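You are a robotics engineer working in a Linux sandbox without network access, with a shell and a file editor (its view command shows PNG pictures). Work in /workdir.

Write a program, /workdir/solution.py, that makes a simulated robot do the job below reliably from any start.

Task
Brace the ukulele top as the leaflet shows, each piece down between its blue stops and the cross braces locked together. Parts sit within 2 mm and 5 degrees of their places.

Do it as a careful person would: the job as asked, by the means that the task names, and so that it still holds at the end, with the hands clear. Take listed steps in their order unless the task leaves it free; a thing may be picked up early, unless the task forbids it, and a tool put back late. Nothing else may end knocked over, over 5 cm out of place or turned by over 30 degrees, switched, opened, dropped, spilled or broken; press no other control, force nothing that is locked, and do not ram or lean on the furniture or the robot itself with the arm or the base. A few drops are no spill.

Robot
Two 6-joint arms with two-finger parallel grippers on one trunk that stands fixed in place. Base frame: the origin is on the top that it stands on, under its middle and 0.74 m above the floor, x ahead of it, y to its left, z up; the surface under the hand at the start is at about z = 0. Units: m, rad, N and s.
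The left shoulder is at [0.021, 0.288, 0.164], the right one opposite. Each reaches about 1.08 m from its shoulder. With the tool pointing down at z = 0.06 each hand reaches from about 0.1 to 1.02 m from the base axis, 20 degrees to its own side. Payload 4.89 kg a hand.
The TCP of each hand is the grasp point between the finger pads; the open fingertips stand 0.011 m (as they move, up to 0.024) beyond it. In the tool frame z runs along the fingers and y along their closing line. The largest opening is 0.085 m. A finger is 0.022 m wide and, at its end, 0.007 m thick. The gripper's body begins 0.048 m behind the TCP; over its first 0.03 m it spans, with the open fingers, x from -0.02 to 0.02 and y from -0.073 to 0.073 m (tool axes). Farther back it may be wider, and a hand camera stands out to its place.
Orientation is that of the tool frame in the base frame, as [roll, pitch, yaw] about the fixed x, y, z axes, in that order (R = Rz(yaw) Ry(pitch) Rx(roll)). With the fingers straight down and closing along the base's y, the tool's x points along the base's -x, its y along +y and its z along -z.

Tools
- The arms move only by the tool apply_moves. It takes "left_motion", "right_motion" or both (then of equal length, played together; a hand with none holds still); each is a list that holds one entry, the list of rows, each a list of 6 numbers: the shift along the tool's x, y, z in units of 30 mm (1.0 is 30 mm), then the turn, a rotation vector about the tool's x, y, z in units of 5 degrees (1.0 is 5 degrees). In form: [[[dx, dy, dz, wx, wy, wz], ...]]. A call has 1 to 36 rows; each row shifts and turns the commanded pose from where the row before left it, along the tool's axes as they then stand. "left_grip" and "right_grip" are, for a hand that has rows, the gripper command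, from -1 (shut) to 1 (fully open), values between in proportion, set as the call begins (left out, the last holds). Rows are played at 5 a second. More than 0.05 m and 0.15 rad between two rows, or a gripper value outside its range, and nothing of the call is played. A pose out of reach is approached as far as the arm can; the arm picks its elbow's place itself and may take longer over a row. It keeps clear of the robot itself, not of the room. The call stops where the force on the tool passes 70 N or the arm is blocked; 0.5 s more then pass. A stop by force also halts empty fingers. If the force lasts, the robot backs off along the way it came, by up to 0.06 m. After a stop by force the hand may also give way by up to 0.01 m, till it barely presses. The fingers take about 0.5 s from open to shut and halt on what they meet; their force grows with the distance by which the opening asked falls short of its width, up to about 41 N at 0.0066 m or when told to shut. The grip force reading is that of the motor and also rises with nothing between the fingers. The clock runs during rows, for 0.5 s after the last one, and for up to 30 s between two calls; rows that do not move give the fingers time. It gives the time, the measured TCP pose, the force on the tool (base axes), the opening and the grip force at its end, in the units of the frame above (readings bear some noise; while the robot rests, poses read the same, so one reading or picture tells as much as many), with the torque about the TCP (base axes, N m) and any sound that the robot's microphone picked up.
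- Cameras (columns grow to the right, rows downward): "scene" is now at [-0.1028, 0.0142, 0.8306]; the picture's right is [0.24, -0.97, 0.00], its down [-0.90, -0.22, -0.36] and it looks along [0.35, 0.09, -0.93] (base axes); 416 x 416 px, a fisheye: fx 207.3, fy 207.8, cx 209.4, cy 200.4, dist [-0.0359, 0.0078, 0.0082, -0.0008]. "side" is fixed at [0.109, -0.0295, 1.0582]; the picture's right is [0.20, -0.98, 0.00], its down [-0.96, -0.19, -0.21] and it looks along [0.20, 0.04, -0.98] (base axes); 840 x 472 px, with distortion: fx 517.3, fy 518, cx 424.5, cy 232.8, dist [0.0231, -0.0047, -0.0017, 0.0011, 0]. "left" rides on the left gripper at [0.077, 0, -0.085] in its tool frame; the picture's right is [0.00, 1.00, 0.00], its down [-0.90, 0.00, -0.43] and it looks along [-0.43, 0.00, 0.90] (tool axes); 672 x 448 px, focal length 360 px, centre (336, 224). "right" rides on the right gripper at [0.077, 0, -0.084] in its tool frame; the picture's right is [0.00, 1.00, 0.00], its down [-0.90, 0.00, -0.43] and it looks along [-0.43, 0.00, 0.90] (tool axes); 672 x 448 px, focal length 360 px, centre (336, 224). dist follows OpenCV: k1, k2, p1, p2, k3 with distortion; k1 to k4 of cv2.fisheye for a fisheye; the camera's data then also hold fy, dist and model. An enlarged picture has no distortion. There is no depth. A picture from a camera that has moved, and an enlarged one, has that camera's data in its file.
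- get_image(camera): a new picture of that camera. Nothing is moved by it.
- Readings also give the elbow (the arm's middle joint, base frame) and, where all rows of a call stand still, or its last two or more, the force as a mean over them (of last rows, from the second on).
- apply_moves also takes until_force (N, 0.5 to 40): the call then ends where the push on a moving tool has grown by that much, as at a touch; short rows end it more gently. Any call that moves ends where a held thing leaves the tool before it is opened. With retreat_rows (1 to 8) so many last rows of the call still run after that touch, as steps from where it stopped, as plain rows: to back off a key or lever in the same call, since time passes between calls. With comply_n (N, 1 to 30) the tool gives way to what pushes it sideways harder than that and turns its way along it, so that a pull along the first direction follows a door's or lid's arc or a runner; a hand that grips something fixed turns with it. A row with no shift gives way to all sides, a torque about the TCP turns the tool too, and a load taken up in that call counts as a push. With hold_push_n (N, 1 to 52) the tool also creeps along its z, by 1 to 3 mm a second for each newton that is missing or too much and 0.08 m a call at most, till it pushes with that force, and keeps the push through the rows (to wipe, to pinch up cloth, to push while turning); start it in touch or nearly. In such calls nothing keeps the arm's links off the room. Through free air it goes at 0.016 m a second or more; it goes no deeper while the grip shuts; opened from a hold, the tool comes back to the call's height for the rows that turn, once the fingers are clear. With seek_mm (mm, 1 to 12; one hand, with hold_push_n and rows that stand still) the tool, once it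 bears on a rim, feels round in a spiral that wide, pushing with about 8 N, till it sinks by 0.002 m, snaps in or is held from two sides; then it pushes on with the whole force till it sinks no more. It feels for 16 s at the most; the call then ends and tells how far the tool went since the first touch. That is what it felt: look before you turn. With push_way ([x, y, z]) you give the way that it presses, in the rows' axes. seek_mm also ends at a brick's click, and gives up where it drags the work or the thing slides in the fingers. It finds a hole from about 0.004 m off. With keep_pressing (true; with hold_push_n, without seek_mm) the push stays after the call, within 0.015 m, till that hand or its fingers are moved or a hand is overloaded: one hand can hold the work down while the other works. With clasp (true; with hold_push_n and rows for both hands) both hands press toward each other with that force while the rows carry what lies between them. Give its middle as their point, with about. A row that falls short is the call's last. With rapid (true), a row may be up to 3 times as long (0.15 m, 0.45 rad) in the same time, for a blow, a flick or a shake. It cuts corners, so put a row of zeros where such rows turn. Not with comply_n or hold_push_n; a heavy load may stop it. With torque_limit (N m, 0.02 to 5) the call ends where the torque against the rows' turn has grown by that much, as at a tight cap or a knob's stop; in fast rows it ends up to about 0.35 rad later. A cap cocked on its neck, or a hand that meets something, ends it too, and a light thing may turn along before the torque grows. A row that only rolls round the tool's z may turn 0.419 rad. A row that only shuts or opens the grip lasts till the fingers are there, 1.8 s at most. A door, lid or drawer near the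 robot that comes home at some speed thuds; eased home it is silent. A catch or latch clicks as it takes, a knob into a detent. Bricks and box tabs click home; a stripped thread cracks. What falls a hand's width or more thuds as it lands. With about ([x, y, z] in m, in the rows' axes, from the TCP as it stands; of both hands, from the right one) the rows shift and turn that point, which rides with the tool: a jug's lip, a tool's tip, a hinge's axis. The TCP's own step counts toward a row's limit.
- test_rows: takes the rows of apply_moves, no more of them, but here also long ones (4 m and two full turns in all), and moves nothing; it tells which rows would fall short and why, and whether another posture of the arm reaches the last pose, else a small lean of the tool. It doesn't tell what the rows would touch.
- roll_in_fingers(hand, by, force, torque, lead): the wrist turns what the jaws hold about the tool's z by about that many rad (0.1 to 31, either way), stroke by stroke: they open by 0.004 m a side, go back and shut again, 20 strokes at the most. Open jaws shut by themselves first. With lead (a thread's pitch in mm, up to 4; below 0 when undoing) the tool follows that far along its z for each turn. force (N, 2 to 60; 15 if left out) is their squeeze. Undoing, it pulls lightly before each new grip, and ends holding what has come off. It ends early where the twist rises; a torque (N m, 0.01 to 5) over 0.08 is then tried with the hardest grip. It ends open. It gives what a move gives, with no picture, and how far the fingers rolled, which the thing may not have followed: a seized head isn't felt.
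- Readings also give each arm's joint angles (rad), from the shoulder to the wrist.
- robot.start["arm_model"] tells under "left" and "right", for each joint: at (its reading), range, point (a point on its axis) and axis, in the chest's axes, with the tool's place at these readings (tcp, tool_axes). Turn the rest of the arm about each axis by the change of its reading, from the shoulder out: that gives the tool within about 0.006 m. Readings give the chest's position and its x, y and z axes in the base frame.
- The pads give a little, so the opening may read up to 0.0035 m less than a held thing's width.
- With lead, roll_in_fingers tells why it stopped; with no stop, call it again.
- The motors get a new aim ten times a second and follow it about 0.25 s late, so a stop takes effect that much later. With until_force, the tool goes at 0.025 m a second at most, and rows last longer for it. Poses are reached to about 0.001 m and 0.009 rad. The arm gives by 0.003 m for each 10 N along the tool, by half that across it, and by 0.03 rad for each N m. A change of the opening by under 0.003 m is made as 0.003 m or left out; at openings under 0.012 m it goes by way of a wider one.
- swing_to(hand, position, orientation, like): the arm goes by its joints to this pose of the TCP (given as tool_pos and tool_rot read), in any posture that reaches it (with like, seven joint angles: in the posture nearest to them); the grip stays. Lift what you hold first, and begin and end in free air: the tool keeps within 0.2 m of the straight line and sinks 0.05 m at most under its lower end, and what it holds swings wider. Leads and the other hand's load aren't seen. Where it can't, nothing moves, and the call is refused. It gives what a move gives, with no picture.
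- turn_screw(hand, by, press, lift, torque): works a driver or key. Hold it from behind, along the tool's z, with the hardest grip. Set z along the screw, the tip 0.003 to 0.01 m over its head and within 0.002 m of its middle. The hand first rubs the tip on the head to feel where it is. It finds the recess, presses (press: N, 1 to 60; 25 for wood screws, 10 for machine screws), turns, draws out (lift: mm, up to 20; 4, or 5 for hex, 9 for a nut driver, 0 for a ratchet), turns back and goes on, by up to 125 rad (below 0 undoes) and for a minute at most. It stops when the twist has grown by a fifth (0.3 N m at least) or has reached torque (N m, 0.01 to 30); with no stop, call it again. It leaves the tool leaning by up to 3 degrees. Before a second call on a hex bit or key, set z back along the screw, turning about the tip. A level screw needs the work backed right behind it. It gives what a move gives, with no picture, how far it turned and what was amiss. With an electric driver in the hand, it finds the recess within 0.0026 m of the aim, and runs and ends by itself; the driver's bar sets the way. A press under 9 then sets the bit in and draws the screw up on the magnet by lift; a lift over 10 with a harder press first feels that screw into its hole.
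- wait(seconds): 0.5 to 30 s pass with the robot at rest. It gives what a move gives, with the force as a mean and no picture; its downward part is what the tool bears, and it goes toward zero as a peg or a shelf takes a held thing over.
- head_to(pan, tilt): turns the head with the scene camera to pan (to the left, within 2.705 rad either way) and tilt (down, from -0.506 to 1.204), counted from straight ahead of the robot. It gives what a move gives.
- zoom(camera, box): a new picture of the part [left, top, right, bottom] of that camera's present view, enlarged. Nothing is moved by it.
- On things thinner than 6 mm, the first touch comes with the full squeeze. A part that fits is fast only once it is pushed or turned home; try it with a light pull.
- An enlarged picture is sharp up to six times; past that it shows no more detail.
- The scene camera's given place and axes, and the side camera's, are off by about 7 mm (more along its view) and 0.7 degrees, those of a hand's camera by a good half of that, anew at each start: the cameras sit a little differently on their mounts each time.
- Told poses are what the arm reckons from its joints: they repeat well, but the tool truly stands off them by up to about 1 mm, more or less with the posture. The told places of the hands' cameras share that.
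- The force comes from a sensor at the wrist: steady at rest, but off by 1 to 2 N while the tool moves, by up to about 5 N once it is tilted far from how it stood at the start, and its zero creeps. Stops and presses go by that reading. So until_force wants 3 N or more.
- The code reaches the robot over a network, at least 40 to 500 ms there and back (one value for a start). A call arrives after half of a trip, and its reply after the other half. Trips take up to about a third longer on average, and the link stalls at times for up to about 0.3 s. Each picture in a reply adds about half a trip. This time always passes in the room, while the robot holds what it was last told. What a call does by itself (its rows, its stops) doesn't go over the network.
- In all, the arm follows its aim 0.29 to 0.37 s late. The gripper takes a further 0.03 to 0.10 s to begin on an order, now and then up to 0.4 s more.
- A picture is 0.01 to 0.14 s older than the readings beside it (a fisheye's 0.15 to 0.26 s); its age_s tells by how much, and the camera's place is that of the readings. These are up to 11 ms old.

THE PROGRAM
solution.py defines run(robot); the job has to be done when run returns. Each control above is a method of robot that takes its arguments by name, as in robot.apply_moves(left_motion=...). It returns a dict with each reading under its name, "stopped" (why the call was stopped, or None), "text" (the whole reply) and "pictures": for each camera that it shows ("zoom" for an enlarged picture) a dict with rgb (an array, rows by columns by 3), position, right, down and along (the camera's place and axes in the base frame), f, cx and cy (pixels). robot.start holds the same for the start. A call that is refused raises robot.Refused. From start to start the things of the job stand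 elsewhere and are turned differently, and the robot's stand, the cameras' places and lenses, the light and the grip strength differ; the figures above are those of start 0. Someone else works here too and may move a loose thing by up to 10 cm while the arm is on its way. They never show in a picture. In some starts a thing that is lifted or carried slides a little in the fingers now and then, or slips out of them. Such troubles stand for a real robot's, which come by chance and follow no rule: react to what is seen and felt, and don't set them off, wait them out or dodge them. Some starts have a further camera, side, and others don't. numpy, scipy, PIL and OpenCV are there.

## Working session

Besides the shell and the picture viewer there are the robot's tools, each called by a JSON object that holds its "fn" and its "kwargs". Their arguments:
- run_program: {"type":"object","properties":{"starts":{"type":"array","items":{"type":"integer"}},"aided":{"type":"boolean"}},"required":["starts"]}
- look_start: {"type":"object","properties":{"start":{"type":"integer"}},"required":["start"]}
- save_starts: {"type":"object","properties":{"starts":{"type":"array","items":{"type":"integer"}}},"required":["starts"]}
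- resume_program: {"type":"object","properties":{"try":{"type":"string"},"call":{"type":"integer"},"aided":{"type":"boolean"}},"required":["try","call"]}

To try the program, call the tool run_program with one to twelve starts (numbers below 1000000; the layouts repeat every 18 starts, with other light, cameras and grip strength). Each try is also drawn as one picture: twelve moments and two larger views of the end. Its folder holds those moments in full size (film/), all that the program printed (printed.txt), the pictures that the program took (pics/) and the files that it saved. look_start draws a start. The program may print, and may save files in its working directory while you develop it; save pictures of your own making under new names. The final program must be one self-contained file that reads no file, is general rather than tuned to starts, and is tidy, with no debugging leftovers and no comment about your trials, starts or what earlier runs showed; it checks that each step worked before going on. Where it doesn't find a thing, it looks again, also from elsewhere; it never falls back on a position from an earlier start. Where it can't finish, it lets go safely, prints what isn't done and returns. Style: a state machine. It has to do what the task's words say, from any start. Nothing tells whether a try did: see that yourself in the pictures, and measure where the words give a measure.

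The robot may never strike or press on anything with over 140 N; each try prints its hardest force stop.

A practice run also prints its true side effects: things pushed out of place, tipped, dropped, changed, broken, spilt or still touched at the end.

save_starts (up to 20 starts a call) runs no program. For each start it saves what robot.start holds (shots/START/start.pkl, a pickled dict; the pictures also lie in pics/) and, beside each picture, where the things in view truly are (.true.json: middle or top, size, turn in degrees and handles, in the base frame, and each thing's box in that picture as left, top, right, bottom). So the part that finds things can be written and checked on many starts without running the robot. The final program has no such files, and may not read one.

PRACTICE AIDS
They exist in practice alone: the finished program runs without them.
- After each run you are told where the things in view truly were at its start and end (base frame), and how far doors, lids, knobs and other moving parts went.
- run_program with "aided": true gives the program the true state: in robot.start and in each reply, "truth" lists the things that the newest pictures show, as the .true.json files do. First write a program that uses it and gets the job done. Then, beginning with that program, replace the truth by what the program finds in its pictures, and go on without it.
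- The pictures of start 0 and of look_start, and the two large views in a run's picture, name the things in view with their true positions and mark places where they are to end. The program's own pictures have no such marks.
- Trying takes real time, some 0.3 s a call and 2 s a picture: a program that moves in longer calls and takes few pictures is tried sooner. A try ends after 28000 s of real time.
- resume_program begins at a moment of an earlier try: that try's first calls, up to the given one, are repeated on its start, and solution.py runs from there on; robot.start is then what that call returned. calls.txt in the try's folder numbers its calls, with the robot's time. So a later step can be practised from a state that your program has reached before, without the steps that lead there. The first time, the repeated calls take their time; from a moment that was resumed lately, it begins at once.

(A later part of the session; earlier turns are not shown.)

View /workdir/view/a.png

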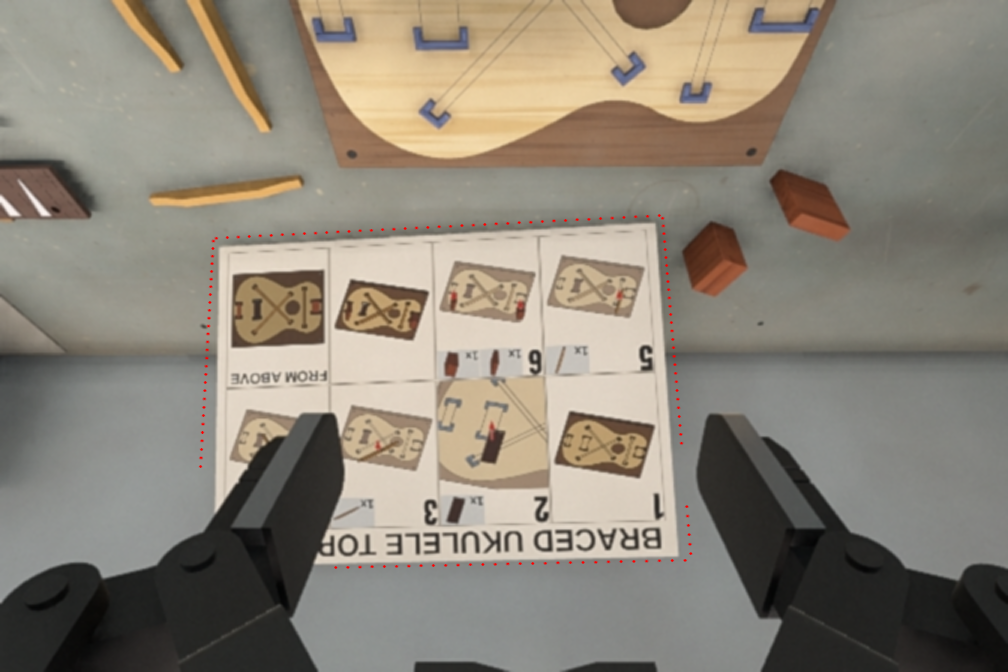

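```bash
cd /workdir && ls runs/011_start0; cat runs/011_start0/x.txt | cut -c1-120
```

```text
calls.txt
film
film.png
log.txt
printed.txt
solution.py
x.txt
updown
    x [0.4 0.4 0.5 0.2 0.3 0.5 0.5 0.4 0.1 0.5 0.1 0.4 0.3 0.3 0.2 0.3]
    y [0.4 0.4 0.4 0.2 0.3 0.2 0.2 0.4 0.4 0.2 0.3 0.4 0.4 0.6 0.4 0.4]
    z [0.1 -0.7 -0.3 0.0 -0.1 -0.4 0.2 -0.1 0.2 -0.8 -0.5 -0.6 -0.5 -0.7 0.1 -0.6]
    R [-0.1 -0.1 -0.1 -0.1 -0.1 -0.1 -0.1 -0.1 -0.1 -0.1 -0.1 -0.1 -0.1 -0.1 -0.1 -0.1]
    P [-0.3 -0.3 -0.3 -0.3 -0.3 -0.3 -0.3 -0.2 -0.3 -0.3 -0.3 -0.3 -0.3 -0.3 -0.3 -0.3]
    Y [0.3 0.3 0.3 0.3 0.3 0.3 0.3 0.3 0.3 0.3 0.3 0.3 0.3 0.3 0.3 0.3]
steps1.5
    x [0.1 0.1 0.1 0.2 -0.1 0.1 -0.0 -0.1 -0.1 0.4 0.1 -0.0]
    y [0.4 0.3 0.4 0.5 0.2 0.5 0.1 0.4 0.5 0.4 0.6 0.4]
    z [0.0 -0.5 -0.1 -0.8 -0.0 -0.6 -0.1 -0.4 -0.1 -0.5 -0.0 -0.4]
    R [-0.1 -0.1 -0.1 -0.1 -0.1 -0.1 -0.1 -0.1 -0.1 -0.1 -0.1 -0.1]
    P [-0.3 -0.3 -0.3 -0.3 -0.3 -0.3 -0.3 -0.3 -0.3 -0.3 -0.3 -0.3]
    Y [0.3 0.3 0.3 0.3 0.3 0.3 0.3 0.3 0.3 0.3 0.3 0.3]
still
    x [-0.0 -0.0 -0.0 -0.0 -0.0 -0.0 -0.0 -0.0]
    y [0.4 0.4 0.4 0.4 0.4 0.4 0.4 0.4]
    z [-0.5 -0.5 -0.5 -0.5 -0.5 -0.5 -0.5 -0.5]
    R [-0.1 -0.1 -0.1 -0.1 -0.1 -0.1 -0.1 -0.1]
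    P [-0.3 -0.3 -0.3 -0.3 -0.3 -0.3 -0.3 -0.3]
    Y [0.3 0.3 0.3 0.3 0.3 0.3 0.3 0.3]
go/feel
    x [0.4 0.4 0.4 0.1 0.4 0.1 0.1 0.1 0.6 0.3 0.5 0.3]
    y [0.5 0.5 0.5 0.4 0.6 0.5 0.5 0.5 0.2 0.1 0.1 0.3]
    z [-0.7 -0.8 0.0 -0.6 -0.3 -0.7 0.0 -0.5 -0.2 -0.4 -0.2 -0.7]
    R [-0.1 -0.1 -0.1 -0.1 -0.1 -0.1 -0.1 -0.1 -0.1 -0.1 -0.1 -0.1]
    P [-0.3 -0.3 -0.3 -0.3 -0.3 -0.3 -0.3 -0.3 -0.3 -0.3 -0.3 -0.3]
    Y [0.3 0.3 0.3 0.3 0.3 0.3 0.3 0.3 0.3 0.3 0.3 0.3]
x0.3
    x [-0.0 0.4 0.8 0.5 0.2 0.3 -0.0 -0.3 1.0 0.7 0.4 0.1]
    y [0.3 0.7 -0.1 -0.1 -0.1 0.1 0.1 0.1 -0.1 -0.1 -0.1 -0.1]
    z [-0.8 -0.4 -0.3 -0.3 -0.3 -0.4 -0.4 -0.4 -0.2 -0.2 -0.2 -0.2]
    R [-0.1 -0.1 -0.1 -0.1 -0.1 -0.1 -0.1 -0.1 -0.1 -0.1 -0.1 -0.1]
    P [-0.3 -0.3 -0.3 -0.3 -0.3 -0.3 -0.3 -0.3 -0.3 -0.3 -0.3 -0.3]
    Y [0.3 0.3 0.3 0.3 0.3 0.3 0.3 0.3 0.3 0.3 0.3 0.3]
x0.3+z1.2
    x [0.5 0.1 -0.1 0.0 0.5 0.1 -0.1 0.5 0.2 -0.2 -0.0 0.4]
    y [0.4 0.4 0.4 -0.4 -0.1 -0.1 -0.1 0.3 0.3 0.6 -0.0 0.5]
    z [-0.3 -0.4 -0.7 -0.5 -0.2 -0.2 -0.3 -0.6 -0.7 -0.6 -0.2 -0.2]
    R [-0.1 -0.1 -0.1 -0.1 -0.1 -0.1 -0.1 -0.1 -0.1 -0.1 -0.1 -0.1]
    P [-0.3 -0.3 -0.3 -0.3 -0.3 -0.3 -0.3 -0.3 -0.3 -0.3 -0.3 -0.3]
    Y [0.3 0.3 0.3 0.3 0.3 0.3 0.3 0.3 0.3 0.3 0.3 0.3]
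bob
    x [0.4 0.4 0.4 0.5 0.5 0.5 0.6 0.2]
    y [0.5 0.5 0.5 0.5 0.5 0.5 0.6 0.3]
    z [0.1 -0.3 -0.7 -0.4 0.0 -0.6 -0.3 -0.2]
    R [-0.1 -0.1 -0.1 -0.1 -0.1 -0.1 -0.1 -0.1]
    P [-0.3 -0.3 -0.3 -0.3 -0.3 -0.3 -0.3 -0.3]
    Y [0.3 0.3 0.3 0.3 0.3 0.3 0.3 0.3]
yaw0.2
    x [0.2 0.2 0.2 0.2 0.2 0.2 0.2 0.1]
    y [0.3 0.3 0.3 0.3 0.3 0.3 0.3 0.2]
    z [-0.2 -0.1 -0.1 -0.1 -0.1 -0.1 0.0 0.0]
    R [-0.1 -0.1 -0.1 -0.1 -0.1 -0.1 -0.1 -0.1]
    P [-0.3 -0.3 -0.3 -0.3 -0.3 -0.3 -0.3 -0.3]
    Y [0.1 0.4 0.2 0.0 0.3 0.1 0.4 0.2]
```

```bash
cd /workdir && ls . src dev runs | head -120 && wc -l src/* && cat src/00_head* src/10_geo* src/15_solid* src/20_grip*
```

```text
.:
dev
pics
runs
shots
solution.py
src
start0
view

dev:
arm0.py
base.py
colstat.py
fit1.py
lay.py
lib.py
log.py
mk.py
pk2png.py
proto.py
q1.py
q2.py
q3.py
q4.py
q5.py
sm.sh
src_old
t1.py
t2.py
t3.py
t4.py
t5.py
t6.py
t7.py
tile.py
trace.py
util.py
x1.py
x2.py
x3.py
x4.py
x5.py

runs:
002_start0
003_start0
005_start0
006_start0
007_start0
007_start1
007_start10
007_start11
007_start2
007_start3
007_start4
007_start5
007_start6
007_start7
007_start8
007_start9
008_start0
009_start0
010_start0
011_start0
012_start0
013_start0
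014_start1
015_start1

src:
00_head.py
10_geometry.py
15_solid.py
20_gripper.py
25_work.py
30_vision.py
35_find.py
40_arm.py
50_plan.py
60_job.py
   23 src/00_head.py
   75 src/10_geometry.py
   67 src/15_solid.py
   28 src/20_gripper.py
  113 src/25_work.py
  174 src/30_vision.py
  160 src/35_find.py
  189 src/40_arm.py
  159 src/50_plan.py
  362 src/60_job.py
 1350 total
"""Braces the ukulele top: bridge plate, both cross braces, straight brace and the two blocks.

The hand cameras find the board and the pieces by fitting their outlines. A state machine
(`Job`) then takes one piece after the other, lines it up with its blue stops, seats it and
checks it by eye and by touch. A piece that is moved or lost is looked for again.
Lengths are in metres and angles in radians unless millimetres or degrees are named.
"""

import collections
import functools
import itertools
import math

import cv2
import numpy as np
from numpy.linalg import norm
from scipy.spatial import ConvexHull
from scipy.spatial.transform import Rotation

MM = 0.001
DEG = math.pi / 180


# ---------------------------------------------------------------- poses

def pose(x=0.0, y=0.0, z=0.0, yaw=0.0):
    c, s = math.cos(yaw), math.sin(yaw)
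    return np.array([[c, -s, 0, x], [s, c, 0, y], [0, 0, 1, z], [0, 0, 0, 1.0]])


def twist(x=0.0, y=0.0, z=0.0, rx=0.0, ry=0.0, rz=0.0):
    """The pose made of a shift and a rotation vector."""
    T = pose(x, y, z)
    T[:3, :3] = cv2.Rodrigues(np.array([rx, ry, rz], float))[0]
    return T


def spanned(x, y):
    """The rotation that has these x and y axes."""
    T = pose()
    T[:3, :3] = Rotation.from_matrix(np.stack([x, y, np.cross(x, y)], 1)).as_matrix()
    return T


def inverse(T):
    back = pose(*-T[:3, 3] @ T[:3, :3])
    back[:3, :3] = T[:3, :3].T
    return back


def offset(A, B):
    """Shift and rotation vector that lead from A to B, in A's axes."""
    D = inverse(A) @ B
    return np.r_[D[:3, 3], Rotation.from_matrix(D[:3, :3]).as_rotvec()]


def apply(T, points):
    return points @ T[:3, :3].T + T[:3, 3]


def heading(T):
    return math.atan2(T[1, 0], T[0, 0])


def wrap(angle):
    return (angle + math.pi) % (2 * math.pi) - math.pi


def raised(T, by):
    return pose(z=by) @ T


def at_height(T, z):
    return raised(T, z - T[2, 3])


def apart(A, B):
    return float(norm(A[:3, 3] - B[:3, 3]))


def hanging(x, y, z, towards):
    """A tool pose with the fingers down and the camera on the side `towards`."""
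    return pose(x, y, z, towards) @ np.diag([1.0, -1.0, -1.0, 1.0])


def plumb(T):
    return hanging(*T[:3, 3], heading(T))


def backed(T, by):
    """The tool pose drawn back along the fingers."""
    return T @ pose(z=-by)


AXES = np.vstack([np.eye(3), -np.eye(3)])
RIGHT_ANGLES = [spanned(x, y).round() for x in AXES for y in AXES if x @ y == 0]


# ---------------------------------------------------------------- bodies

class Body:
    """A set of convex solids, each given by sixteen corners and ten planes, which may repeat."""

    def __init__(self, corners=np.zeros((0, 16, 3)), planes=np.zeros((0, 10, 4))):
        self.corners, self.planes = corners, planes

    def __add__(self, other):
        return Body(np.vstack([self.corners, other.corners]), np.vstack([self.planes, other.planes]))

    @property
    def points(self):
        return self.corners.reshape(-1, 3)

    def at(self, T):
        return Body(apply(T, self.corners), self.planes @ inverse(T))

    def heights(self, points):
        """How far the points lie above each plane of each solid."""
        return np.tensordot(points, self.planes[..., :3], (-1, -1)) + self.planes[..., 3]

    def clearance(self, other):
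        """A lower bound on the distance to the other body; negative where the two overlap."""
        mine = self.heights(other.corners).min(1).max(-1)
        theirs = other.heights(self.corners).min(1).max(-1)
        return np.maximum(mine.T, theirs).min(initial=1.0)

    def hides(self, eye, points, margin):
        """Which of the points the body, grown by the margin, hides from the eye."""
        a, b = self.heights(eye) - margin, self.heights(points) - margin
        t = a / np.where(a == b, 1e-12, a - b)
        enter = np.where(a >= b, t, 0).max(-1)
        leave = np.where(a < b, t, 1).min(-1)
        return (np.maximum(enter, 0) < np.minimum(leave, 1)).any(-1)


NOTHING = Body()


def hull(corners):
    """The solid round these corners, which are given in millimetres."""
    corners = MM * np.array(corners, float)
    planes = np.unique(ConvexHull(corners).equations.round(7), axis=0)
    return Body(np.resize(corners, (1, 16, 3)), np.resize(planes, (1, 10, 4)))


def loft(*layers):
    """The solid through two or three level rectangles (z, x0, x1, y0, y1)."""
    return hull([(x, y, z) for z, x0, x1, y0, y1 in layers for x in (x0, x1) for y in (y0, y1)])


def pillar(rx, ry, z0, z1):
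    """An eight-sided prism round an ellipse with these radii."""
    return hull([(sx * rx * a, sy * ry * b, z) for sx in (1, -1) for sy in (1, -1)
                 for a, b in ((1, 0.45), (0.45, 1)) for z in (z0, z1)])


def box(x0, x1, y0, y1, z0, z1):
    return loft((z0, x0, x1, y0, y1), (z1, x0, x1, y0, y1))


def pair(body):
    """The body and its copy half a turn round."""
    return body + body.at(pose(yaw=math.pi))


# ---------------------------------------------------------------- the gripper

WIDE_OPEN = 0.085
PICK_PLAY, RELEASE_PLAY = 0.012, 0.008      # how much wider than a piece the fingers open
PALM = (pillar(38, 45, -160, -48) + pillar(46, 46, -300, -150)
        + box(38, 103, -35, 35, -120, -66) + box(-63, -30, -30, 30, -115, -72))


def tip(opening):
    """How far the fingertips stand beyond the TCP at this opening."""
    return 0.92 * math.sqrt(0.05715 ** 2 - (opening / 2 - 0.0049) ** 2) - 0.0286


@functools.lru_cache(None)
def fingers(opening):
    """Both fingers with their links, in the tool frame."""
    end, y = tip(opening) / MM, opening / MM / 2
    return pair(box(-11, 11, y, y + 7, end - 6, end) + box(-11, 11, y, y + 13.5, end - 38, end - 6)
                + loft((end - 36, -15, 15, y + 2, y + 20), (end - 43, -20, 20, y + 2, y + 33), (-70, -20, 20, 5, 73)))


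@functools.lru_cache(None)
def hand_room(width, play):
    """The room that the hand needs to come in along its fingers and shut on this width."""
    opened = fingers(width + play)
    return PALM + fingers(width) + opened + opened.at(pose(z=-0.025))
```

```bash
cd /workdir && cat src/25_work* src/30_vision*
```

```text
# ---------------------------------------------------------------- the kit

TOP_HEIGHT = 0.0208     # the ukulele top's upper face above the table
STOP_HEIGHT = 0.006
NOTCH_AT, NOTCH_WIDTH, SCALLOP, BRACE_END = -23, 9.3, 32, 7.5       # millimetres

TABLE = box(-300, 1000, -900, 900, -50, 0)
BOARD = box(-173, 167, -132, 132, -21, 0)
LEAFLET_WIDTH, LEAFLET_LEAN = 420, math.atan2(134, 265)
LEAFLET = loft((0, -10, 193, -215, 215), (270, 126, 137, -215, 215))
PLATE_REST = pair(box(16, 24, -20, 20, -9, 0))

Grip = collections.namedtuple("Grip", "pose width depth cost")


class Part:
    """One piece of the kit. Its frame has x along it and the origin in the middle of its foot.

    `at` is where it was last seen, or None; `foot` is how high above the table it is laid out.
    """

    def __init__(self, name, wood, size, place, foot=0.0, notch=None):
        self.name, self.wood, self.foot, self.notch = name, wood, foot, notch
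        self.brace = wood == "spruce"
        self.size = np.array(size) * MM
        self.middle = pose(z=self.size[2] / 2)
        self.blank, self.body = self.shape(*size, None), self.shape(*size, notch)
        self.place = pose(place[0] * MM, place[1] * MM, 0, place[2] * DEG)
        self.stops = pair(self.stop(*size[:2])).at(self.place)
        self.grips = list(self.list_grips())
        self.at, self.done, self.miss, self.tries = None, False, None, 0

    def shape(self, length, width, height, notch):
        end, side = length / 2, width / 2
        if not self.brace:
            return box(-end, end, -side, side, 0, height)

        def stretch(x0, x1):
            flat = np.clip((x0, x1), SCALLOP - end, end - SCALLOP)
            return loft((0, x0, x1, -side, side), (BRACE_END, x0, x1, -side, side), (height, *flat, -side, side))

        if not notch:
            return stretch(-end, end)
        x0, x1, z = NOTCH_AT - NOTCH_WIDTH / 2, NOTCH_AT + NOTCH_WIDTH / 2, 0 if notch == "up" else height / 2
        return stretch(-end, x0) + stretch(x1, end) + box(x0, x1, -side, side, z, z + height / 2)

    @staticmethod
    def stop(length, width):
        end, side = length / 2 + 0.5, width / 2 + 0.5
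        bars = [(end, end + 5, -side - 5, side + 5),
                (end - 8.5, end, side, side + 5), (end - 8.5, end, -side - 5, -side)]
        return sum((loft((0, x0, x1, y0, y1), (4.1, x0, x1, y0, y1), (5.9, x0 + 1.8, x1 - 1.8, y0 + 1.8, y1 - 1.8))
                    for x0, x1, y0, y1 in bars), NOTHING)

    def extent(self, T):
        """The part's size along the axes in which it has this square pose."""
        return abs(T[:3, :3] @ self.size)

    def turned(self, rotation):
        return self.middle @ rotation @ inverse(self.middle)

    def lies(self):
        """Each way in which it can rest on a level face, with its longer side along x."""
        found = {}
        for rotation in RIGHT_ANGLES:
            length, width, height = self.extent(rotation)
            if length > width and height < min(4.5 * width, 0.06):
                key = rotation[2, 2], rotation[2, 1]
                found.setdefault(key if self.brace else height, pose(z=height / 2) @ rotation @ inverse(self.middle))
        return list(found.values())

    def slots(self):
        """Its place on the board in each of the ways round that come to the same."""
        turns = [R for R in RIGHT_ANGLES if abs(R.diagonal()).all()]
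        if self.brace:
            turns = [R for R in turns if R[2, 2] > 0 and (R[0, 0] > 0 or not self.notch)]
        return [self.place @ self.turned(R) for R in turns]

    def list_grips(self):
        """Tool poses, in the part's frame, that hold it and show its near end to the camera."""
        for rotation, shift in itertools.product(RIGHT_ANGLES, np.array([0, 8, -8, 18, -18, 30, 45]) * MM):
            length, width, height = self.extent(rotation.T)
            spare = SCALLOP * MM if self.brace else 0.003
            if max(width, height) > 0.06 or length / 2 - shift > 0.084 or abs(shift) > length / 2 - spare:
                continue
            depth = min(0.022, height - np.clip(0.2 * height, 0.0012, 0.003))
            T = self.middle @ rotation @ pose(shift, 0, depth - height / 2 - tip(width))
            cost = 3 * abs(shift) / length + 10 * width
            if self.notch and abs(T[0, 3] - NOTCH_AT * MM) < 0.016:
                cost += 1.5
            yield Grip(T, width, depth, cost)

    def spine(self, T):
        """Points along the middle of the part lying at T."""
        return apply(T @ self.middle, np.linspace(-0.4, 0.4, 15)[:, None] * (self.size[0], 0, 0))

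    def level_frame(self, T):
        """A level frame at the middle of the part lying at T, with x along its flatter long side."""
        along = T[:2, 0] if abs(T[2, 0]) < 0.7 else T[:2, 2]
        return pose(*(T @ self.middle)[:3, 3], math.atan2(along[1], along[0]))


def kit():
    """The pieces in the leaflet's order. Places count from the crossing, x towards the tail."""
    half = -NOTCH_AT * math.sqrt(0.5)
    return [Part("bridge plate", "rosewood", (64, 24, 5), (74, 0, 90), foot=0.009),
            Part("lower cross brace", "spruce", (194, 8, 16), (half, half, 45), notch="up"),
            Part("upper cross brace", "spruce", (194, 8, 16), (half, -half, -45), notch="down"),
            Part("straight brace", "spruce", (140, 8, 15), (-102, 0, 90)),
            Part("end block", "mahogany", (52, 14, 58), (142, 0, 90)),
            Part("neck block", "mahogany", (44, 28, 52), (-144, 0, 90))]


# ---------------------------------------------------------------- seeing

# For each material the hue (degrees) and the strength of its tint against the grey table,
# as the four corners of a window that rises, holds and falls.
TINTS = {"stop": ((-160, -130, -70, -40), (0.02, 0.2, 0.7, 1.0)),
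         "spruce": ((36, 49, 80, 100), (0.05, 0.48, 0.8, 1.0)),
         "mahogany": ((14, 22, 34, 42), (0.15, 0.48, 0.8, 1.0)),
         "rosewood": ((-12, 2, 21, 30), (0.04, 0.24, 0.44, 0.54))}
MOUNT_DOUBT = (3, 3, 7, 0.4, 0.4, 0.4)      # how far a camera may sit off its told place (mm, degrees)
SWAY = 0.15 * DEG                           # how far its aim may differ from posture to posture


class Lens:
    """What is learnt about one hand camera: the error of its mount and the table's tint in it."""

    def __init__(self):
        self.mount, self.tint = pose(), None


class Sight:
    """A hand camera in one place. `own` are the fingers that stand in its way."""

    def __init__(self, picture, lens, own):
        self.lens, self.own = lens, own
        self.f, self.centre = picture["f"], np.array([picture["cx"], picture["cy"]])
        self.size = np.array(picture["rgb"].shape[1::-1])
        self.told = pose(*picture["position"]) @ spanned(picture["right"], picture["down"])

    @property
    def eye(self):
        return self.told @ self.lens.mount

    def project(self, points):
        d = apply(inverse(self.eye), points)
        return self.centre + self.f * d[..., :2] / np.maximum(d[..., 2:], 0.01)

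    def shows(self, points, hiders=NOTHING):
        """Which of the points are in the picture and not hidden."""
        uv, eye = self.project(points), self.eye[:3, 3]
        inside = ((uv > 3) & (uv < self.size - 4)).all(-1)
        return inside & ~self.own.hides(eye, points, 0.0025) & ~hiders.hides(eye, points, 0.001)


class View(Sight):
    """One picture, with a map for each material of how much each pixel looks like it."""

    def __init__(self, picture, lens, own):
        super().__init__(picture, lens, own)
        self.rgb = cv2.GaussianBlur(picture["rgb"].astype(np.float32), (0, 0), 0.7)
        log = np.log(self.rgb + 6)
        tint = log[..., :2] - log[..., 1:]
        if lens.tint is None:
            lens.tint = table_tint(tint)
        red, yellow = np.moveaxis(tint - lens.tint, -1, 0)
        hue, strength = np.arctan2(yellow, red) / DEG, np.hypot(yellow, red)
        self.maps = {name: np.float32(np.interp(hue, hues, (0, 1, 1, 0)) * np.interp(strength, strengths, (0, 1, 1, 0)))
                     for name, (hues, strengths) in TINTS.items()}
        self.maps["rosewood"] = np.maximum(self.maps["rosewood"], np.clip(2 - self.rgb.max(-1) / 20, 0, 1))
        self.grey = strength < 0.15

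    def sample(self, image, uv):
        uv = uv.astype(np.float32)
        flat = uv.reshape(len(uv), -1, 2)
        out = cv2.remap(image, flat, None, cv2.INTER_LINEAR, borderMode=cv2.BORDER_REPLICATE)
        return out.reshape(uv.shape[:-1] + image.shape[2:])

    def plan(self, image, frame, shape, fill=0.0):
        """The image as it lies on the frame's x-y plane, a pixel to the millimetre."""
        K = np.array([[self.f, 0, self.centre[0]], [0, self.f, self.centre[1]], [0, 0, 1]])
        H = K @ (inverse(self.eye) @ frame)[:3, [0, 1, 3]] * [MM, MM, 1]
        return cv2.warpPerspective(image, H, shape, flags=cv2.INTER_LINEAR | cv2.WARP_INVERSE_MAP, borderValue=fill)

    def covered(self, body):
        """The pixels that the body covers."""
        mask = np.zeros(self.rgb.shape[:2], np.uint8)
        for uv in np.clip(self.project(body.corners), -4000, 4000):
            cv2.fillConvexPoly(mask, cv2.convexHull(np.int32(np.round(uv * 16))), 1, shift=4)
        return mask > 0

    def bare(self, body):
        """Whether there is nothing but table to be seen where the body would be."""
        return self.shows(body.points).all() and self.grey[self.covered(body)].mean() > 0.97

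    def outline(self, body, hiders=NOTHING):
        """Points along the visible silhouette of the body, with its outward normals."""
        points, normals = [np.zeros((0, 3))], [np.zeros((0, 2))]
        spacing = 2.5 * math.sqrt(self.f / 360)
        for corners, uv in zip(body.corners, self.project(body.corners)):
            if (uv.max(0) < 0).any() or (uv.min(0) > self.size).any():
                continue
            ring = cv2.convexHull(uv.astype(np.float32), returnPoints=False)[:, 0]
            for i, j in zip(ring, np.roll(ring, -1)):
                along = uv[j] - uv[i]
                length = norm(along)
                if length < 4:
                    continue
                t = np.linspace(2 / length, 1 - 2 / length, min(40, int(length / spacing) + 1))[:, None]
                points.append(corners[i] + t * (corners[j] - corners[i]))
                normals.append(np.tile([along[1], -along[0]], (len(t), 1)) / length)
        points, normals = np.vstack(points), np.vstack(normals)
        beyond = np.clip(np.round(self.project(points) + 2 * normals), 0, self.size - 1).astype(int)
        keep = self.shows(points, hiders) & ~self.covered(body)[beyond[:, 1], beyond[:, 0]]
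        return points[keep], normals[keep]

    def edges(self, material, pixels, normals, reach):
        """How far along its normal from each pixel the material really ends, and how plainly."""
        steps = np.arange(-reach - 2.5, reach + 2.6, 0.5)
        uv = pixels[:, None] + steps[:, None] * normals[:, None]
        rgb, share = self.sample(self.rgb, uv), self.sample(self.maps[material], uv)
        slope = norm(rgb[:, 6:-4] - rgb[:, 4:-6], axis=2)
        drop = np.clip(share[:, :-10] - share[:, 10:], 0, None)
        at = steps[5:-5]
        rows = np.arange(len(pixels))
        best = (np.sqrt(slope) * drop * (1 - 0.3 * (at / reach) ** 2)).argmax(1)
        near = slope * (abs(at - at[best, None]) <= 1.5)
        near = np.clip(near - 0.6 * near.max(1, keepdims=True), 1e-9, None)
        return near @ at / near.sum(1), drop[rows, best]


def table_tint(tint):
    """The commonest of the greyish tints in a picture that is mostly table."""
    tint = tint[::3, ::3].reshape(-1, 2)
    middle = np.median(tint, 0)
    for radius in (0.15, 0.1, 0.07):
        middle = np.median(tint[norm(tint - middle, axis=1) < radius], 0)
    return middle


def fit(views, material, body, guess, doubt, reach, hiders=NOTHING, calibrate=False):
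    """Moves a body until its silhouette lies on the material's edges in the views.

    `doubt` tells how far the guess may be off along and about its own axes, in millimetres
    and degrees, and `reach` how far away an edge is first looked for. With `calibrate` the
    camera's mount is fitted too; otherwise several views may each be aimed a little amiss.
    Gives the pose and the share of the silhouette that was found on its worst side.
    """
    lens, T, sways = views[0].lens, guess, np.zeros((len(views), 2))
    units = np.array([MM] * 3 + [DEG] * 3)
    doubts = np.r_[doubt * units, MOUNT_DOUBT * units * calibrate, np.full(sways.size, SWAY * (len(views) > 1 and not calibrate))]
    stiffness = 1 / (doubts + 1e-8) ** 2
    for shrink in (1, 0.6, 0.3, 0.15, 0.15):
        rows, misses, weights, spans = [], [], [], []
        for i, view in enumerate(views):
            eye = view.eye
            scale = view.f / apart(eye, T)
            span = max(2.5, reach * shrink * scale)
            points, normals = view.outline(body.at(T), hiders)
            if not len(points):
                continue
            miss, plain = view.edges(material, view.project(points) + view.f * sways[i], normals, span)
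            d = apply(inverse(eye), points)
            pull = np.c_[normals, -(normals * d[:, :2]).sum(1) / d[:, 2]] * view.f / d[:, 2:]
            own = pull @ eye[:3, :3].T @ T[:3, :3]
            sway = np.kron(np.eye(len(views))[i], view.f * normals)
            rows.append(np.hstack([own, np.cross(apply(inverse(T), points), own), -pull, -np.cross(d, pull), sway]))
            misses.append(miss)
            weights.append(np.clip(5 * plain - 0.5, 0, 1))
            spans.append(np.full(len(miss), max(0.6, 0.25 * MM * scale, 0.3 * span - 0.2)))
        if not rows:
            return guess, 0.0
        J, miss, weight, span = np.vstack(rows), *map(np.concatenate, (misses, weights, spans))
        strayed = np.r_[offset(guess, T), offset(pose(), lens.mount) * calibrate, sways.ravel()]
        step = np.zeros(len(doubts))
        for softness in (4, 2, 1, 1, 1):
            w = weight / (1 + ((miss - J @ step) / (span * softness)) ** 2) / (2 * span) ** 2
            step = np.linalg.solve(J.T * w @ J + np.diag(stiffness), J.T @ (w * miss) - stiffness * strayed)
        T = T @ twist(*step[:6])
        lens.mount = lens.mount @ twist(*step[6:12] * calibrate)
        sways += step[12:].reshape(-1, 2)
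    found = (weight > 0.3) & (abs(miss - J @ step) < np.maximum(2, 1.5 * MM * norm(J[:, :3], axis=1)))
    facing = np.round(np.arctan2(J[:, 1], J[:, 0]) / (math.pi / 2)) % 4
    return T, min(found[facing == side].mean() for side in np.unique(facing))
```

```bash
cd /workdir && cat src/35_find* src/40_arm*
```

```text
# ---------------------------------------------------------------- finding

BENCH = pose(0.0, -0.6)
BENCH_SHAPE = (850, 1300)
RESTING, LEANING = (5, 5, 0.2, 0.05, 0.05, 5), (8, 8, 8, 8, 8, 5)


def find_board(view, parts):
    """The board's frame from the pattern of its blue stops, or None."""
    frame = raised(BENCH, TOP_HEIGHT + STOP_HEIGHT / 2)
    blue = np.uint8(view.plan(view.maps["stop"], frame, BENCH_SHAPE) > 0.3)
    _, _, stats, centres = cv2.connectedComponentsWithStats(cv2.dilate(blue, np.ones((3, 3))))
    area = stats[:, cv2.CC_STAT_AREA]
    seen = (centres[(area > 60) & (area < 1200)] * MM + frame[:2, 3]) @ [1, 1j]
    model = np.array([apply(p.place, np.array([s * p.size[0] / 2, 0, 0]))[:2] @ [1, 1j] for p in parts for s in (1, -1)])
    best, found = 7, None
    for (a, b), (p, q) in itertools.product(itertools.combinations(seen, 2), itertools.permutations(model, 2)):
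        if abs(a - b) < 0.12 or abs(abs(a - b) - abs(p - q)) > 0.006:
            continue
        turn = np.exp(1j * np.angle((a - b) / (p - q)))
        origin = (a + b - turn * (p + q)) / 2
        misses = abs((origin + turn * model)[:, None] - seen).min(1)
        score = np.clip(1 - (misses / 0.008) ** 2, 0, None).sum()
        if score > best:
            best, found = score, pose(origin.real, origin.imag, TOP_HEIGHT, np.angle(turn))
    return found


def find_footprints(view, material, size, level):
    """Frames at which a box of this size, standing at this level, fills a patch of the material."""
    length, width = np.round(size[:2] / MM).astype(int)
    share = np.where(view.covered(view.own), np.float32(0.4), view.maps[material])
    foot = np.minimum(*(view.plan(share, raised(BENCH, z), BENCH_SHAPE, 0.4) for z in (level, level + size[2])))
    ground = cv2.morphologyEx(foot, cv2.MORPH_OPEN, np.ones((width + 20, width + 20)))
    foot = (foot - ground) / (1.05 - ground)
    patches = cv2.dilate(np.uint8(foot > 0.45), np.ones((13, 13)))
    _, labels, stats, _ = cv2.connectedComponentsWithStats(patches)
    found = []
    for label, (left, top, w, h, area) in enumerate(stats):
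        if label == 0 or area < 0.7 * (length + 12) * (width + 12) or math.hypot(w, h) < length:
            continue
        side = min(500, int(math.hypot(w, h)) + 16)
        middle = BENCH @ pose((left + w / 2) * MM, (top + h / 2) * MM, level)
        for yaw in np.linspace(0, math.pi, max(36, length // 2), endpoint=False):
            frame = middle @ pose(yaw=yaw) @ pose(-side / 2 * MM, -side / 2 * MM)
            warp = (inverse(BENCH) @ frame)[:2, [0, 1, 3]] * [1, 1, 1 / MM]
            patch = cv2.warpAffine(foot, warp, (side, side), flags=cv2.INTER_LINEAR | cv2.WARP_INVERSE_MAP)
            score = box_score(patch, length, width)
            peaks = (score > 0.3) & (score == cv2.dilate(score, np.ones((15, 15))))
            found += [(score[row, column], frame @ pose(column * MM, row * MM)) for row, column in np.argwhere(peaks)]
    ends = np.array([[-1, 0, 0], [1, 0, 0]]) * (size[0] / 2 + 0.006)
    frames = []
    for _, T in sorted(found, key=lambda f: -f[0]):
        if view.shows(apply(T, ends)).all() and all(apart(T, other) > 0.012 for other in frames):
            frames.append(T)
    return frames[:6]


def box_score(patch, length, width):
    """For each pixel, how well a rectangle centred there is filled inside and clear outside."""
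    def both(image, shift, axis):
        return np.roll(image, shift, axis), np.roll(image, -shift, axis)

    end = min(16, length // 3)
    inside = np.minimum(cv2.blur(patch, (length - 2, width - 2)),
                        np.minimum(*both(cv2.blur(patch, (end, width - 2)), (length - end) // 2 - 3, 1)))
    sides = np.maximum(*both(cv2.blur(patch, (length, 3)), width // 2 + 4, 0))
    ends = np.maximum(*both(cv2.blur(patch, (5, width)), length // 2 + 6, 1))
    return inside - 0.8 * np.maximum(sides, ends)


def find_leaflet(view, board):
    """The frame at the middle of the standing leaflet's front edge, or None."""
    white = np.log(view.rgb.min(-1) + 6)
    white[view.covered(view.own + BOARD.at(board))] = np.nan

    def rise(image, axis):
        step = np.roll(image, -4, axis) - np.roll(image, 4, axis)
        return np.nan_to_num(np.clip(step / 0.15, -1, 1))

    best = (0.35, None)
    for yaw in np.arange(-30, 31) * DEG:
        frame = pose(*board[:2, 3], 0, yaw) @ pose(0.1, -0.5)
        score = cv2.blur(rise(view.plan(white, frame, (450, 1000), np.nan), 1), (5, LEAFLET_WIDTH))
        row, column = np.unravel_index(score.argmax(), score.shape)
        if score[row, column] > best[0]:
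            best = (score[row, column], frame @ pose(column * MM, row * MM))
    if best[1] is None:
        return None
    face = best[1] @ twist(y=-0.4, ry=LEAFLET_LEAN - math.pi / 2)
    sides = rise(view.plan(white, face, (280, 800), np.nan), 0).mean(1)
    score = np.minimum(sides[:-LEAFLET_WIDTH], -sides[LEAFLET_WIDTH:])
    return best[1] @ pose(y=(score.argmax() + LEAFLET_WIDTH / 2) * MM - 0.4) if score.max() > 0.25 else None


def fit_part(views, part, T, doubt, reach, hiders, frame=None):
    """Fits the part near the pose T. The doubt counts along the frame's axes, or along level ones."""
    frame = part.level_frame(T) if frame is None else frame
    inner = inverse(frame) @ T
    frame, support = fit(views, part.wood, part.blank.at(inner), frame, doubt, reach, hiders)
    return frame @ inner, support


def resting_height(part, T, board):
    """The height of the face that the part, in this place, most likely rests on."""
    below = part.blank.at(at_height(T, 0.0))
    if below.clearance(BOARD.at(at_height(board, 0.01))) < 0:
        return TOP_HEIGHT
    return min((0.0, part.foot), key=lambda z: abs(z - part.blank.at(T).points[:, 2].min()))


def sight_part(view, part, board, ruled_out, hiders):
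    """The likeliest pose of the part in this view, away from the places ruled out, or None."""
    best, found = 0.4, None
    for lie, level in itertools.product(part.lies(), {0.0, part.foot, TOP_HEIGHT}):
        size = part.extent(lie)
        if part.brace:
            size[2] = BRACE_END * MM
        for frame in find_footprints(view, part.wood, size, level):
            seed = frame @ lie
            if view.shows(part.spine(seed), hiders).mean() < 0.6 or any(apart(seed @ part.middle, T) < 0.02 for T in ruled_out):
                continue
            odd = 0.1 * (level != resting_height(part, seed, board)) + 0.1 * (lie[2, 2] < 0.5) + 0.05 * (level < part.foot)
            for doubt, reach, odder in ((RESTING, 0.004, 0.0), (LEANING, 0.007, 0.2)):
                T, support = fit_part([view], part, seed, doubt, reach, hiders)
                if support - odd - odder > best:
                    best, found = support - odd - odder, T
    return found


def measure_part(views, part, board, hiders):
    """The part's pose from views of two sides, however it lies, and the support for it."""
    frame, fits = part.level_frame(part.at), []
    for lie, yaw in itertools.product(part.lies(), (0,) if part.brace else (0, math.pi / 2)):
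        seed = frame @ pose(z=-part.extent(lie)[2] / 2, yaw=yaw) @ lie
        fits.append(fit_part(views, part, seed, LEANING, 0.012, hiders))
    T, _ = max(fits, key=lambda f: f[1])
    T, support = fit_part(views, part, T, LEANING, 0.004, hiders)
    frame = part.level_frame(T)
    square = max(RIGHT_ANGLES, key=lambda R: np.trace(R.T @ inverse(frame) @ T))
    level = at_height(frame, resting_height(part, T, board) + part.extent(square)[2] / 2) @ square @ inverse(part.middle)
    lifts = (part.blank.at(T).points - part.blank.at(level).points)[:, 2]
    return level if abs(lifts.mean()) < 0.0045 and np.ptp(lifts) < 0.0055 else T, support


def is_gone(view, part, hiders):
    """Whether the view shows that the part is not where it was."""
    points = part.spine(part.at)
    points = points[view.shows(points, hiders)]
    return len(points) > 5 and view.sample(view.maps[part.wood], view.project(points)).mean() < 0.25


def notch_seen(view, part, T):
    """How plainly the view shows a gap where this part, lying at T, has its notch."""
    gap = box(NOTCH_AT - 3, NOTCH_AT + 3, -4, 4, 0, 16)
    window = view.covered(gap.at(T)) & ~view.covered(part.body.at(T) + view.own)
    window = cv2.erode(np.uint8(window), np.ones((3, 3))) > 0
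    return 1 - float(np.quantile(view.maps[part.wood][window], 0.4)) if window.sum() > 20 else 0.0


# ---------------------------------------------------------------- moving

TRAVEL = 0.33           # height at which an empty hand passes over everything on the bench
ELBOW_ROOM = 0.255      # how near to its own base an arm can bring its tool
TRUNK_ROOM = 0.16


class Setback(Exception):
    """A step did not work out."""


class Arm:
    """One arm with its gripper and camera. `aim` is the commanded pose, `tool` the measured one."""

    def __init__(self, robot, name, side):
        self.robot, self.name, self.side = robot, name, side
        self.readings, self.lens = robot.start, Lens()
        model = robot.start["arm_model"][name]
        self.real = [i for i, axis in enumerate(model["axis"]) if norm(axis) > 0.5]
        self.zero = np.array(model["at"])[self.real]
        self.limits = np.array(model["range"])[self.real]
        self.pivots = np.array(model["point"])[self.real] + robot.start["chest position"]
        self.axes = np.array(model["axis"])[self.real]
        self.axes /= norm(self.axes, axis=1)[:, None]
        self.home = self.aim = self.tool
        self.first_picture = robot.start["pictures"][name]
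        self.board = None

    def read(self, key):
        return np.array(self.readings[f"{self.name}_{key}"])

    @property
    def tool(self):
        T = pose(*self.read("tool_pos"))
        T[:3, :3] = Rotation.from_euler("xyz", self.read("tool_rot")).as_matrix()
        return T

    @property
    def opening(self):
        return float(np.clip(self.read("grip_width"), 0, WIDE_OPEN).round(4))

    @property
    def holding(self):
        return self.opening > 0.004 and self.read("grip_force") > 10

    def forward(self, q):
        T, pivots, axes = pose(), [], []
        for pivot, axis, angle in zip(self.pivots, self.axes, q - self.zero):
            pivots.append(apply(T, pivot))
            axes.append(T[:3, :3] @ axis)
            step = twist(0, 0, 0, *(axis * angle))
            step[:3, 3] = pivot - step[:3, :3] @ pivot
            T = T @ step
        return T @ self.home, np.array(pivots), np.array(axes)

    def solve(self, goal):
        """The joint angles for this tool pose in the arm's usual posture, or None."""
        q = self.zero.copy()
        q[5] += wrap(heading(goal) - heading(self.home)) * self.axes[5, 2]
        for _ in range(40):
            T, pivots, axes = self.forward(q)
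            miss = offset(T, goal)
            if norm(miss) < 3e-4:
                q[5] = wrap(q[5])
                return q
            J = np.hstack([np.cross(axes, T[:3, 3] - pivots) @ T[:3, :3], axes @ T[:3, :3]]).T
            step = np.linalg.solve(J.T @ J + 1e-5 * np.eye(6), J.T @ miss)
            q = q + step * min(1, 0.3 / abs(step).max())
        return None

    def radius(self, T):
        return norm(T[:2, 3] - self.pivots[0, :2])

    def reaches(self, goal):
        q = self.solve(goal) if self.radius(goal) > ELBOW_ROOM and norm(goal[:2, 3]) > TRUNK_ROOM else None
        return q is not None and bool(((q > self.limits[:, 0] + 0.05) & (q < self.limits[:, 1] - 0.05)).all())

    def turn(self, start, goal):
        """The change of heading between two poses, the way round that the wrist allows."""
        turn = wrap(heading(goal) - heading(start))
        a, b = self.solve(start), self.solve(goal)
        if a is None or b is None:
            return turn
        by_joints = (b - a)[[0, 5]] @ self.axes[[0, 5], 2]
        return by_joints + wrap(turn - by_joints)

    def line(self, start, goal, pace):
        """Eased poses along the straight line, bent round the arm's own base."""
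        turn = self.turn(start, goal)
        lean = offset(pose(yaw=turn) @ start, goal)[3:]
        n = math.ceil(max(apart(start, goal) / pace, (abs(turn) + norm(lean)) / 0.13)) + 2
        steps = np.minimum(np.minimum(np.arange(n), np.arange(n)[::-1]) * 0.4 + 0.3, 1)
        nearest, path = min(ELBOW_ROOM, self.radius(start), self.radius(goal)), []
        for t in np.cumsum(steps) / steps.sum():
            T = pose(yaw=turn * t) @ start @ twist(0, 0, 0, *(lean * t))
            T[:3, 3] = start[:3, 3] + t * (goal[:3, 3] - start[:3, 3])
            T[:2, 3] += (T[:2, 3] - self.pivots[0, :2]) * max(0, nearest / self.radius(T) - 1)
            path.append(T)
        return path

    def path(self, goals, pace):
        poses = [self.aim]
        for goal in goals:
            if norm(offset(poses[-1], goal)) > 1e-5:
                poses += self.line(poses[-1], goal, pace)
        return poses[1:] or poses

    def play(self, path, opening=None, **options):
        """Sends the poses as rows. Tells whether a touch that was asked for ended them."""
        if opening is not None:
            options[self.name + "_grip"] = float(np.clip(2 * opening / WIDE_OPEN - 1, -1, 1))
        for first in range(0, len(path), 36):
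            poses = [self.aim] + path[first:first + 36]
            rows = [(offset(a, b) / ([0.03] * 3 + [5 * DEG] * 3)).tolist() for a, b in zip(poses, poses[1:])]
            self.readings = self.robot.apply_moves(**{self.name + "_motion": [rows]}, **options)
            stopped = self.readings["stopped"] or ("out of reach" in self.readings["text"] and "out of reach")
            self.aim = self.tool if stopped else poses[-1]
            if stopped and "until_force" in options and "force on the tool" in stopped:
                return True
            if stopped:
                raise Setback(stopped)
        return False

    def go(self, *goals, opening=None, pace=0.04):
        """Moves through the goals in free air."""
        path = self.path(goals, pace)
        self.play(path + [path[-1]] * 2, opening)

    def travel(self, goal, opening=None):
        """Takes the empty hand up, over the bench and down to the goal."""
        height = max(TRAVEL, goal[2, 3], self.aim[2, 3])
        if opening is not None and self.aim[2, 3] < 0.12:
            self.go(at_height(self.aim, 0.15))
        self.go(at_height(self.aim, height), at_height(goal, height), goal, opening=opening)

    def park(self):
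        spot = hanging(0.45, 0.5 * self.side, 0.36, math.pi)
        if apart(self.aim, spot) > 0.01:
            self.travel(spot)

    def feel(self, goal, force, pace=0.005):
        """Moves slowly towards the goal. Tells whether something was touched on the way."""
        way = goal[:3, 3] - self.aim[:3, 3]
        touched = self.play(self.path([goal], pace), until_force=force)
        if touched:
            self.aim = pose(*way * ((self.aim - goal)[:3, 3] @ way) / (way @ way)) @ goal
        return touched

    def settle(self, goal, point):
        """Brings the measured pose over the goal, above all this point of the tool frame."""
        for _ in range(5):
            turn = wrap(heading(goal) - heading(self.tool))
            miss = (apply(goal, point) - apply(self.tool, point))[:2]
            if norm(miss) < 0.00025 and abs(turn) < 0.35 * DEG:
                return
            pivot = pose(*apply(self.tool, point))
            aim = pose(*miss) @ pivot @ pose(yaw=turn * (abs(turn) > 0.3 * DEG)) @ inverse(pivot) @ self.aim
            self.go(raised(aim, 0.004), aim, pace=0.004)

    def push(self, force):
        """Presses down while giving way sideways, then takes the load off again."""
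        self.play([self.aim] * 8, hold_push_n=force, comply_n=1)
        self.aim = self.tool
        self.play([raised(self.aim, 0.3 * MM * max(0, self.read("wrist_force")[2] - 1))] * 2)
        self.aim = self.tool

    def grip(self, opening):
        self.play([self.aim] * 3, opening)

    def sight(self, T, opening):
        """What the camera would have before it with the tool at T."""
        sight = Sight(self.first_picture, self.lens, fingers(opening).at(T))
        sight.told = T @ inverse(self.home) @ sight.told
        return sight

    def look(self, at=None):
        """A new picture, enlarged round the given points if there are any."""
        here = self.sight(self.tool, self.opening)
        if at is None:
            picture = self.robot.get_image(camera=self.name)["pictures"][self.name]
        else:
            uv = here.project(at)
            half = min(0.5, ((np.ptp(uv, axis=0) / 2 + 25) / here.size).max()) * here.size
            middle = np.clip((uv.min(0) + uv.max(0)) / 2, half, here.size - half)
            window = [int(v) for v in (*(middle - half), *(middle + half))]
            picture = self.robot.zoom(camera=self.name, box=window)["pictures"]["zoom"]
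        return View(picture, self.lens, here.own)
```

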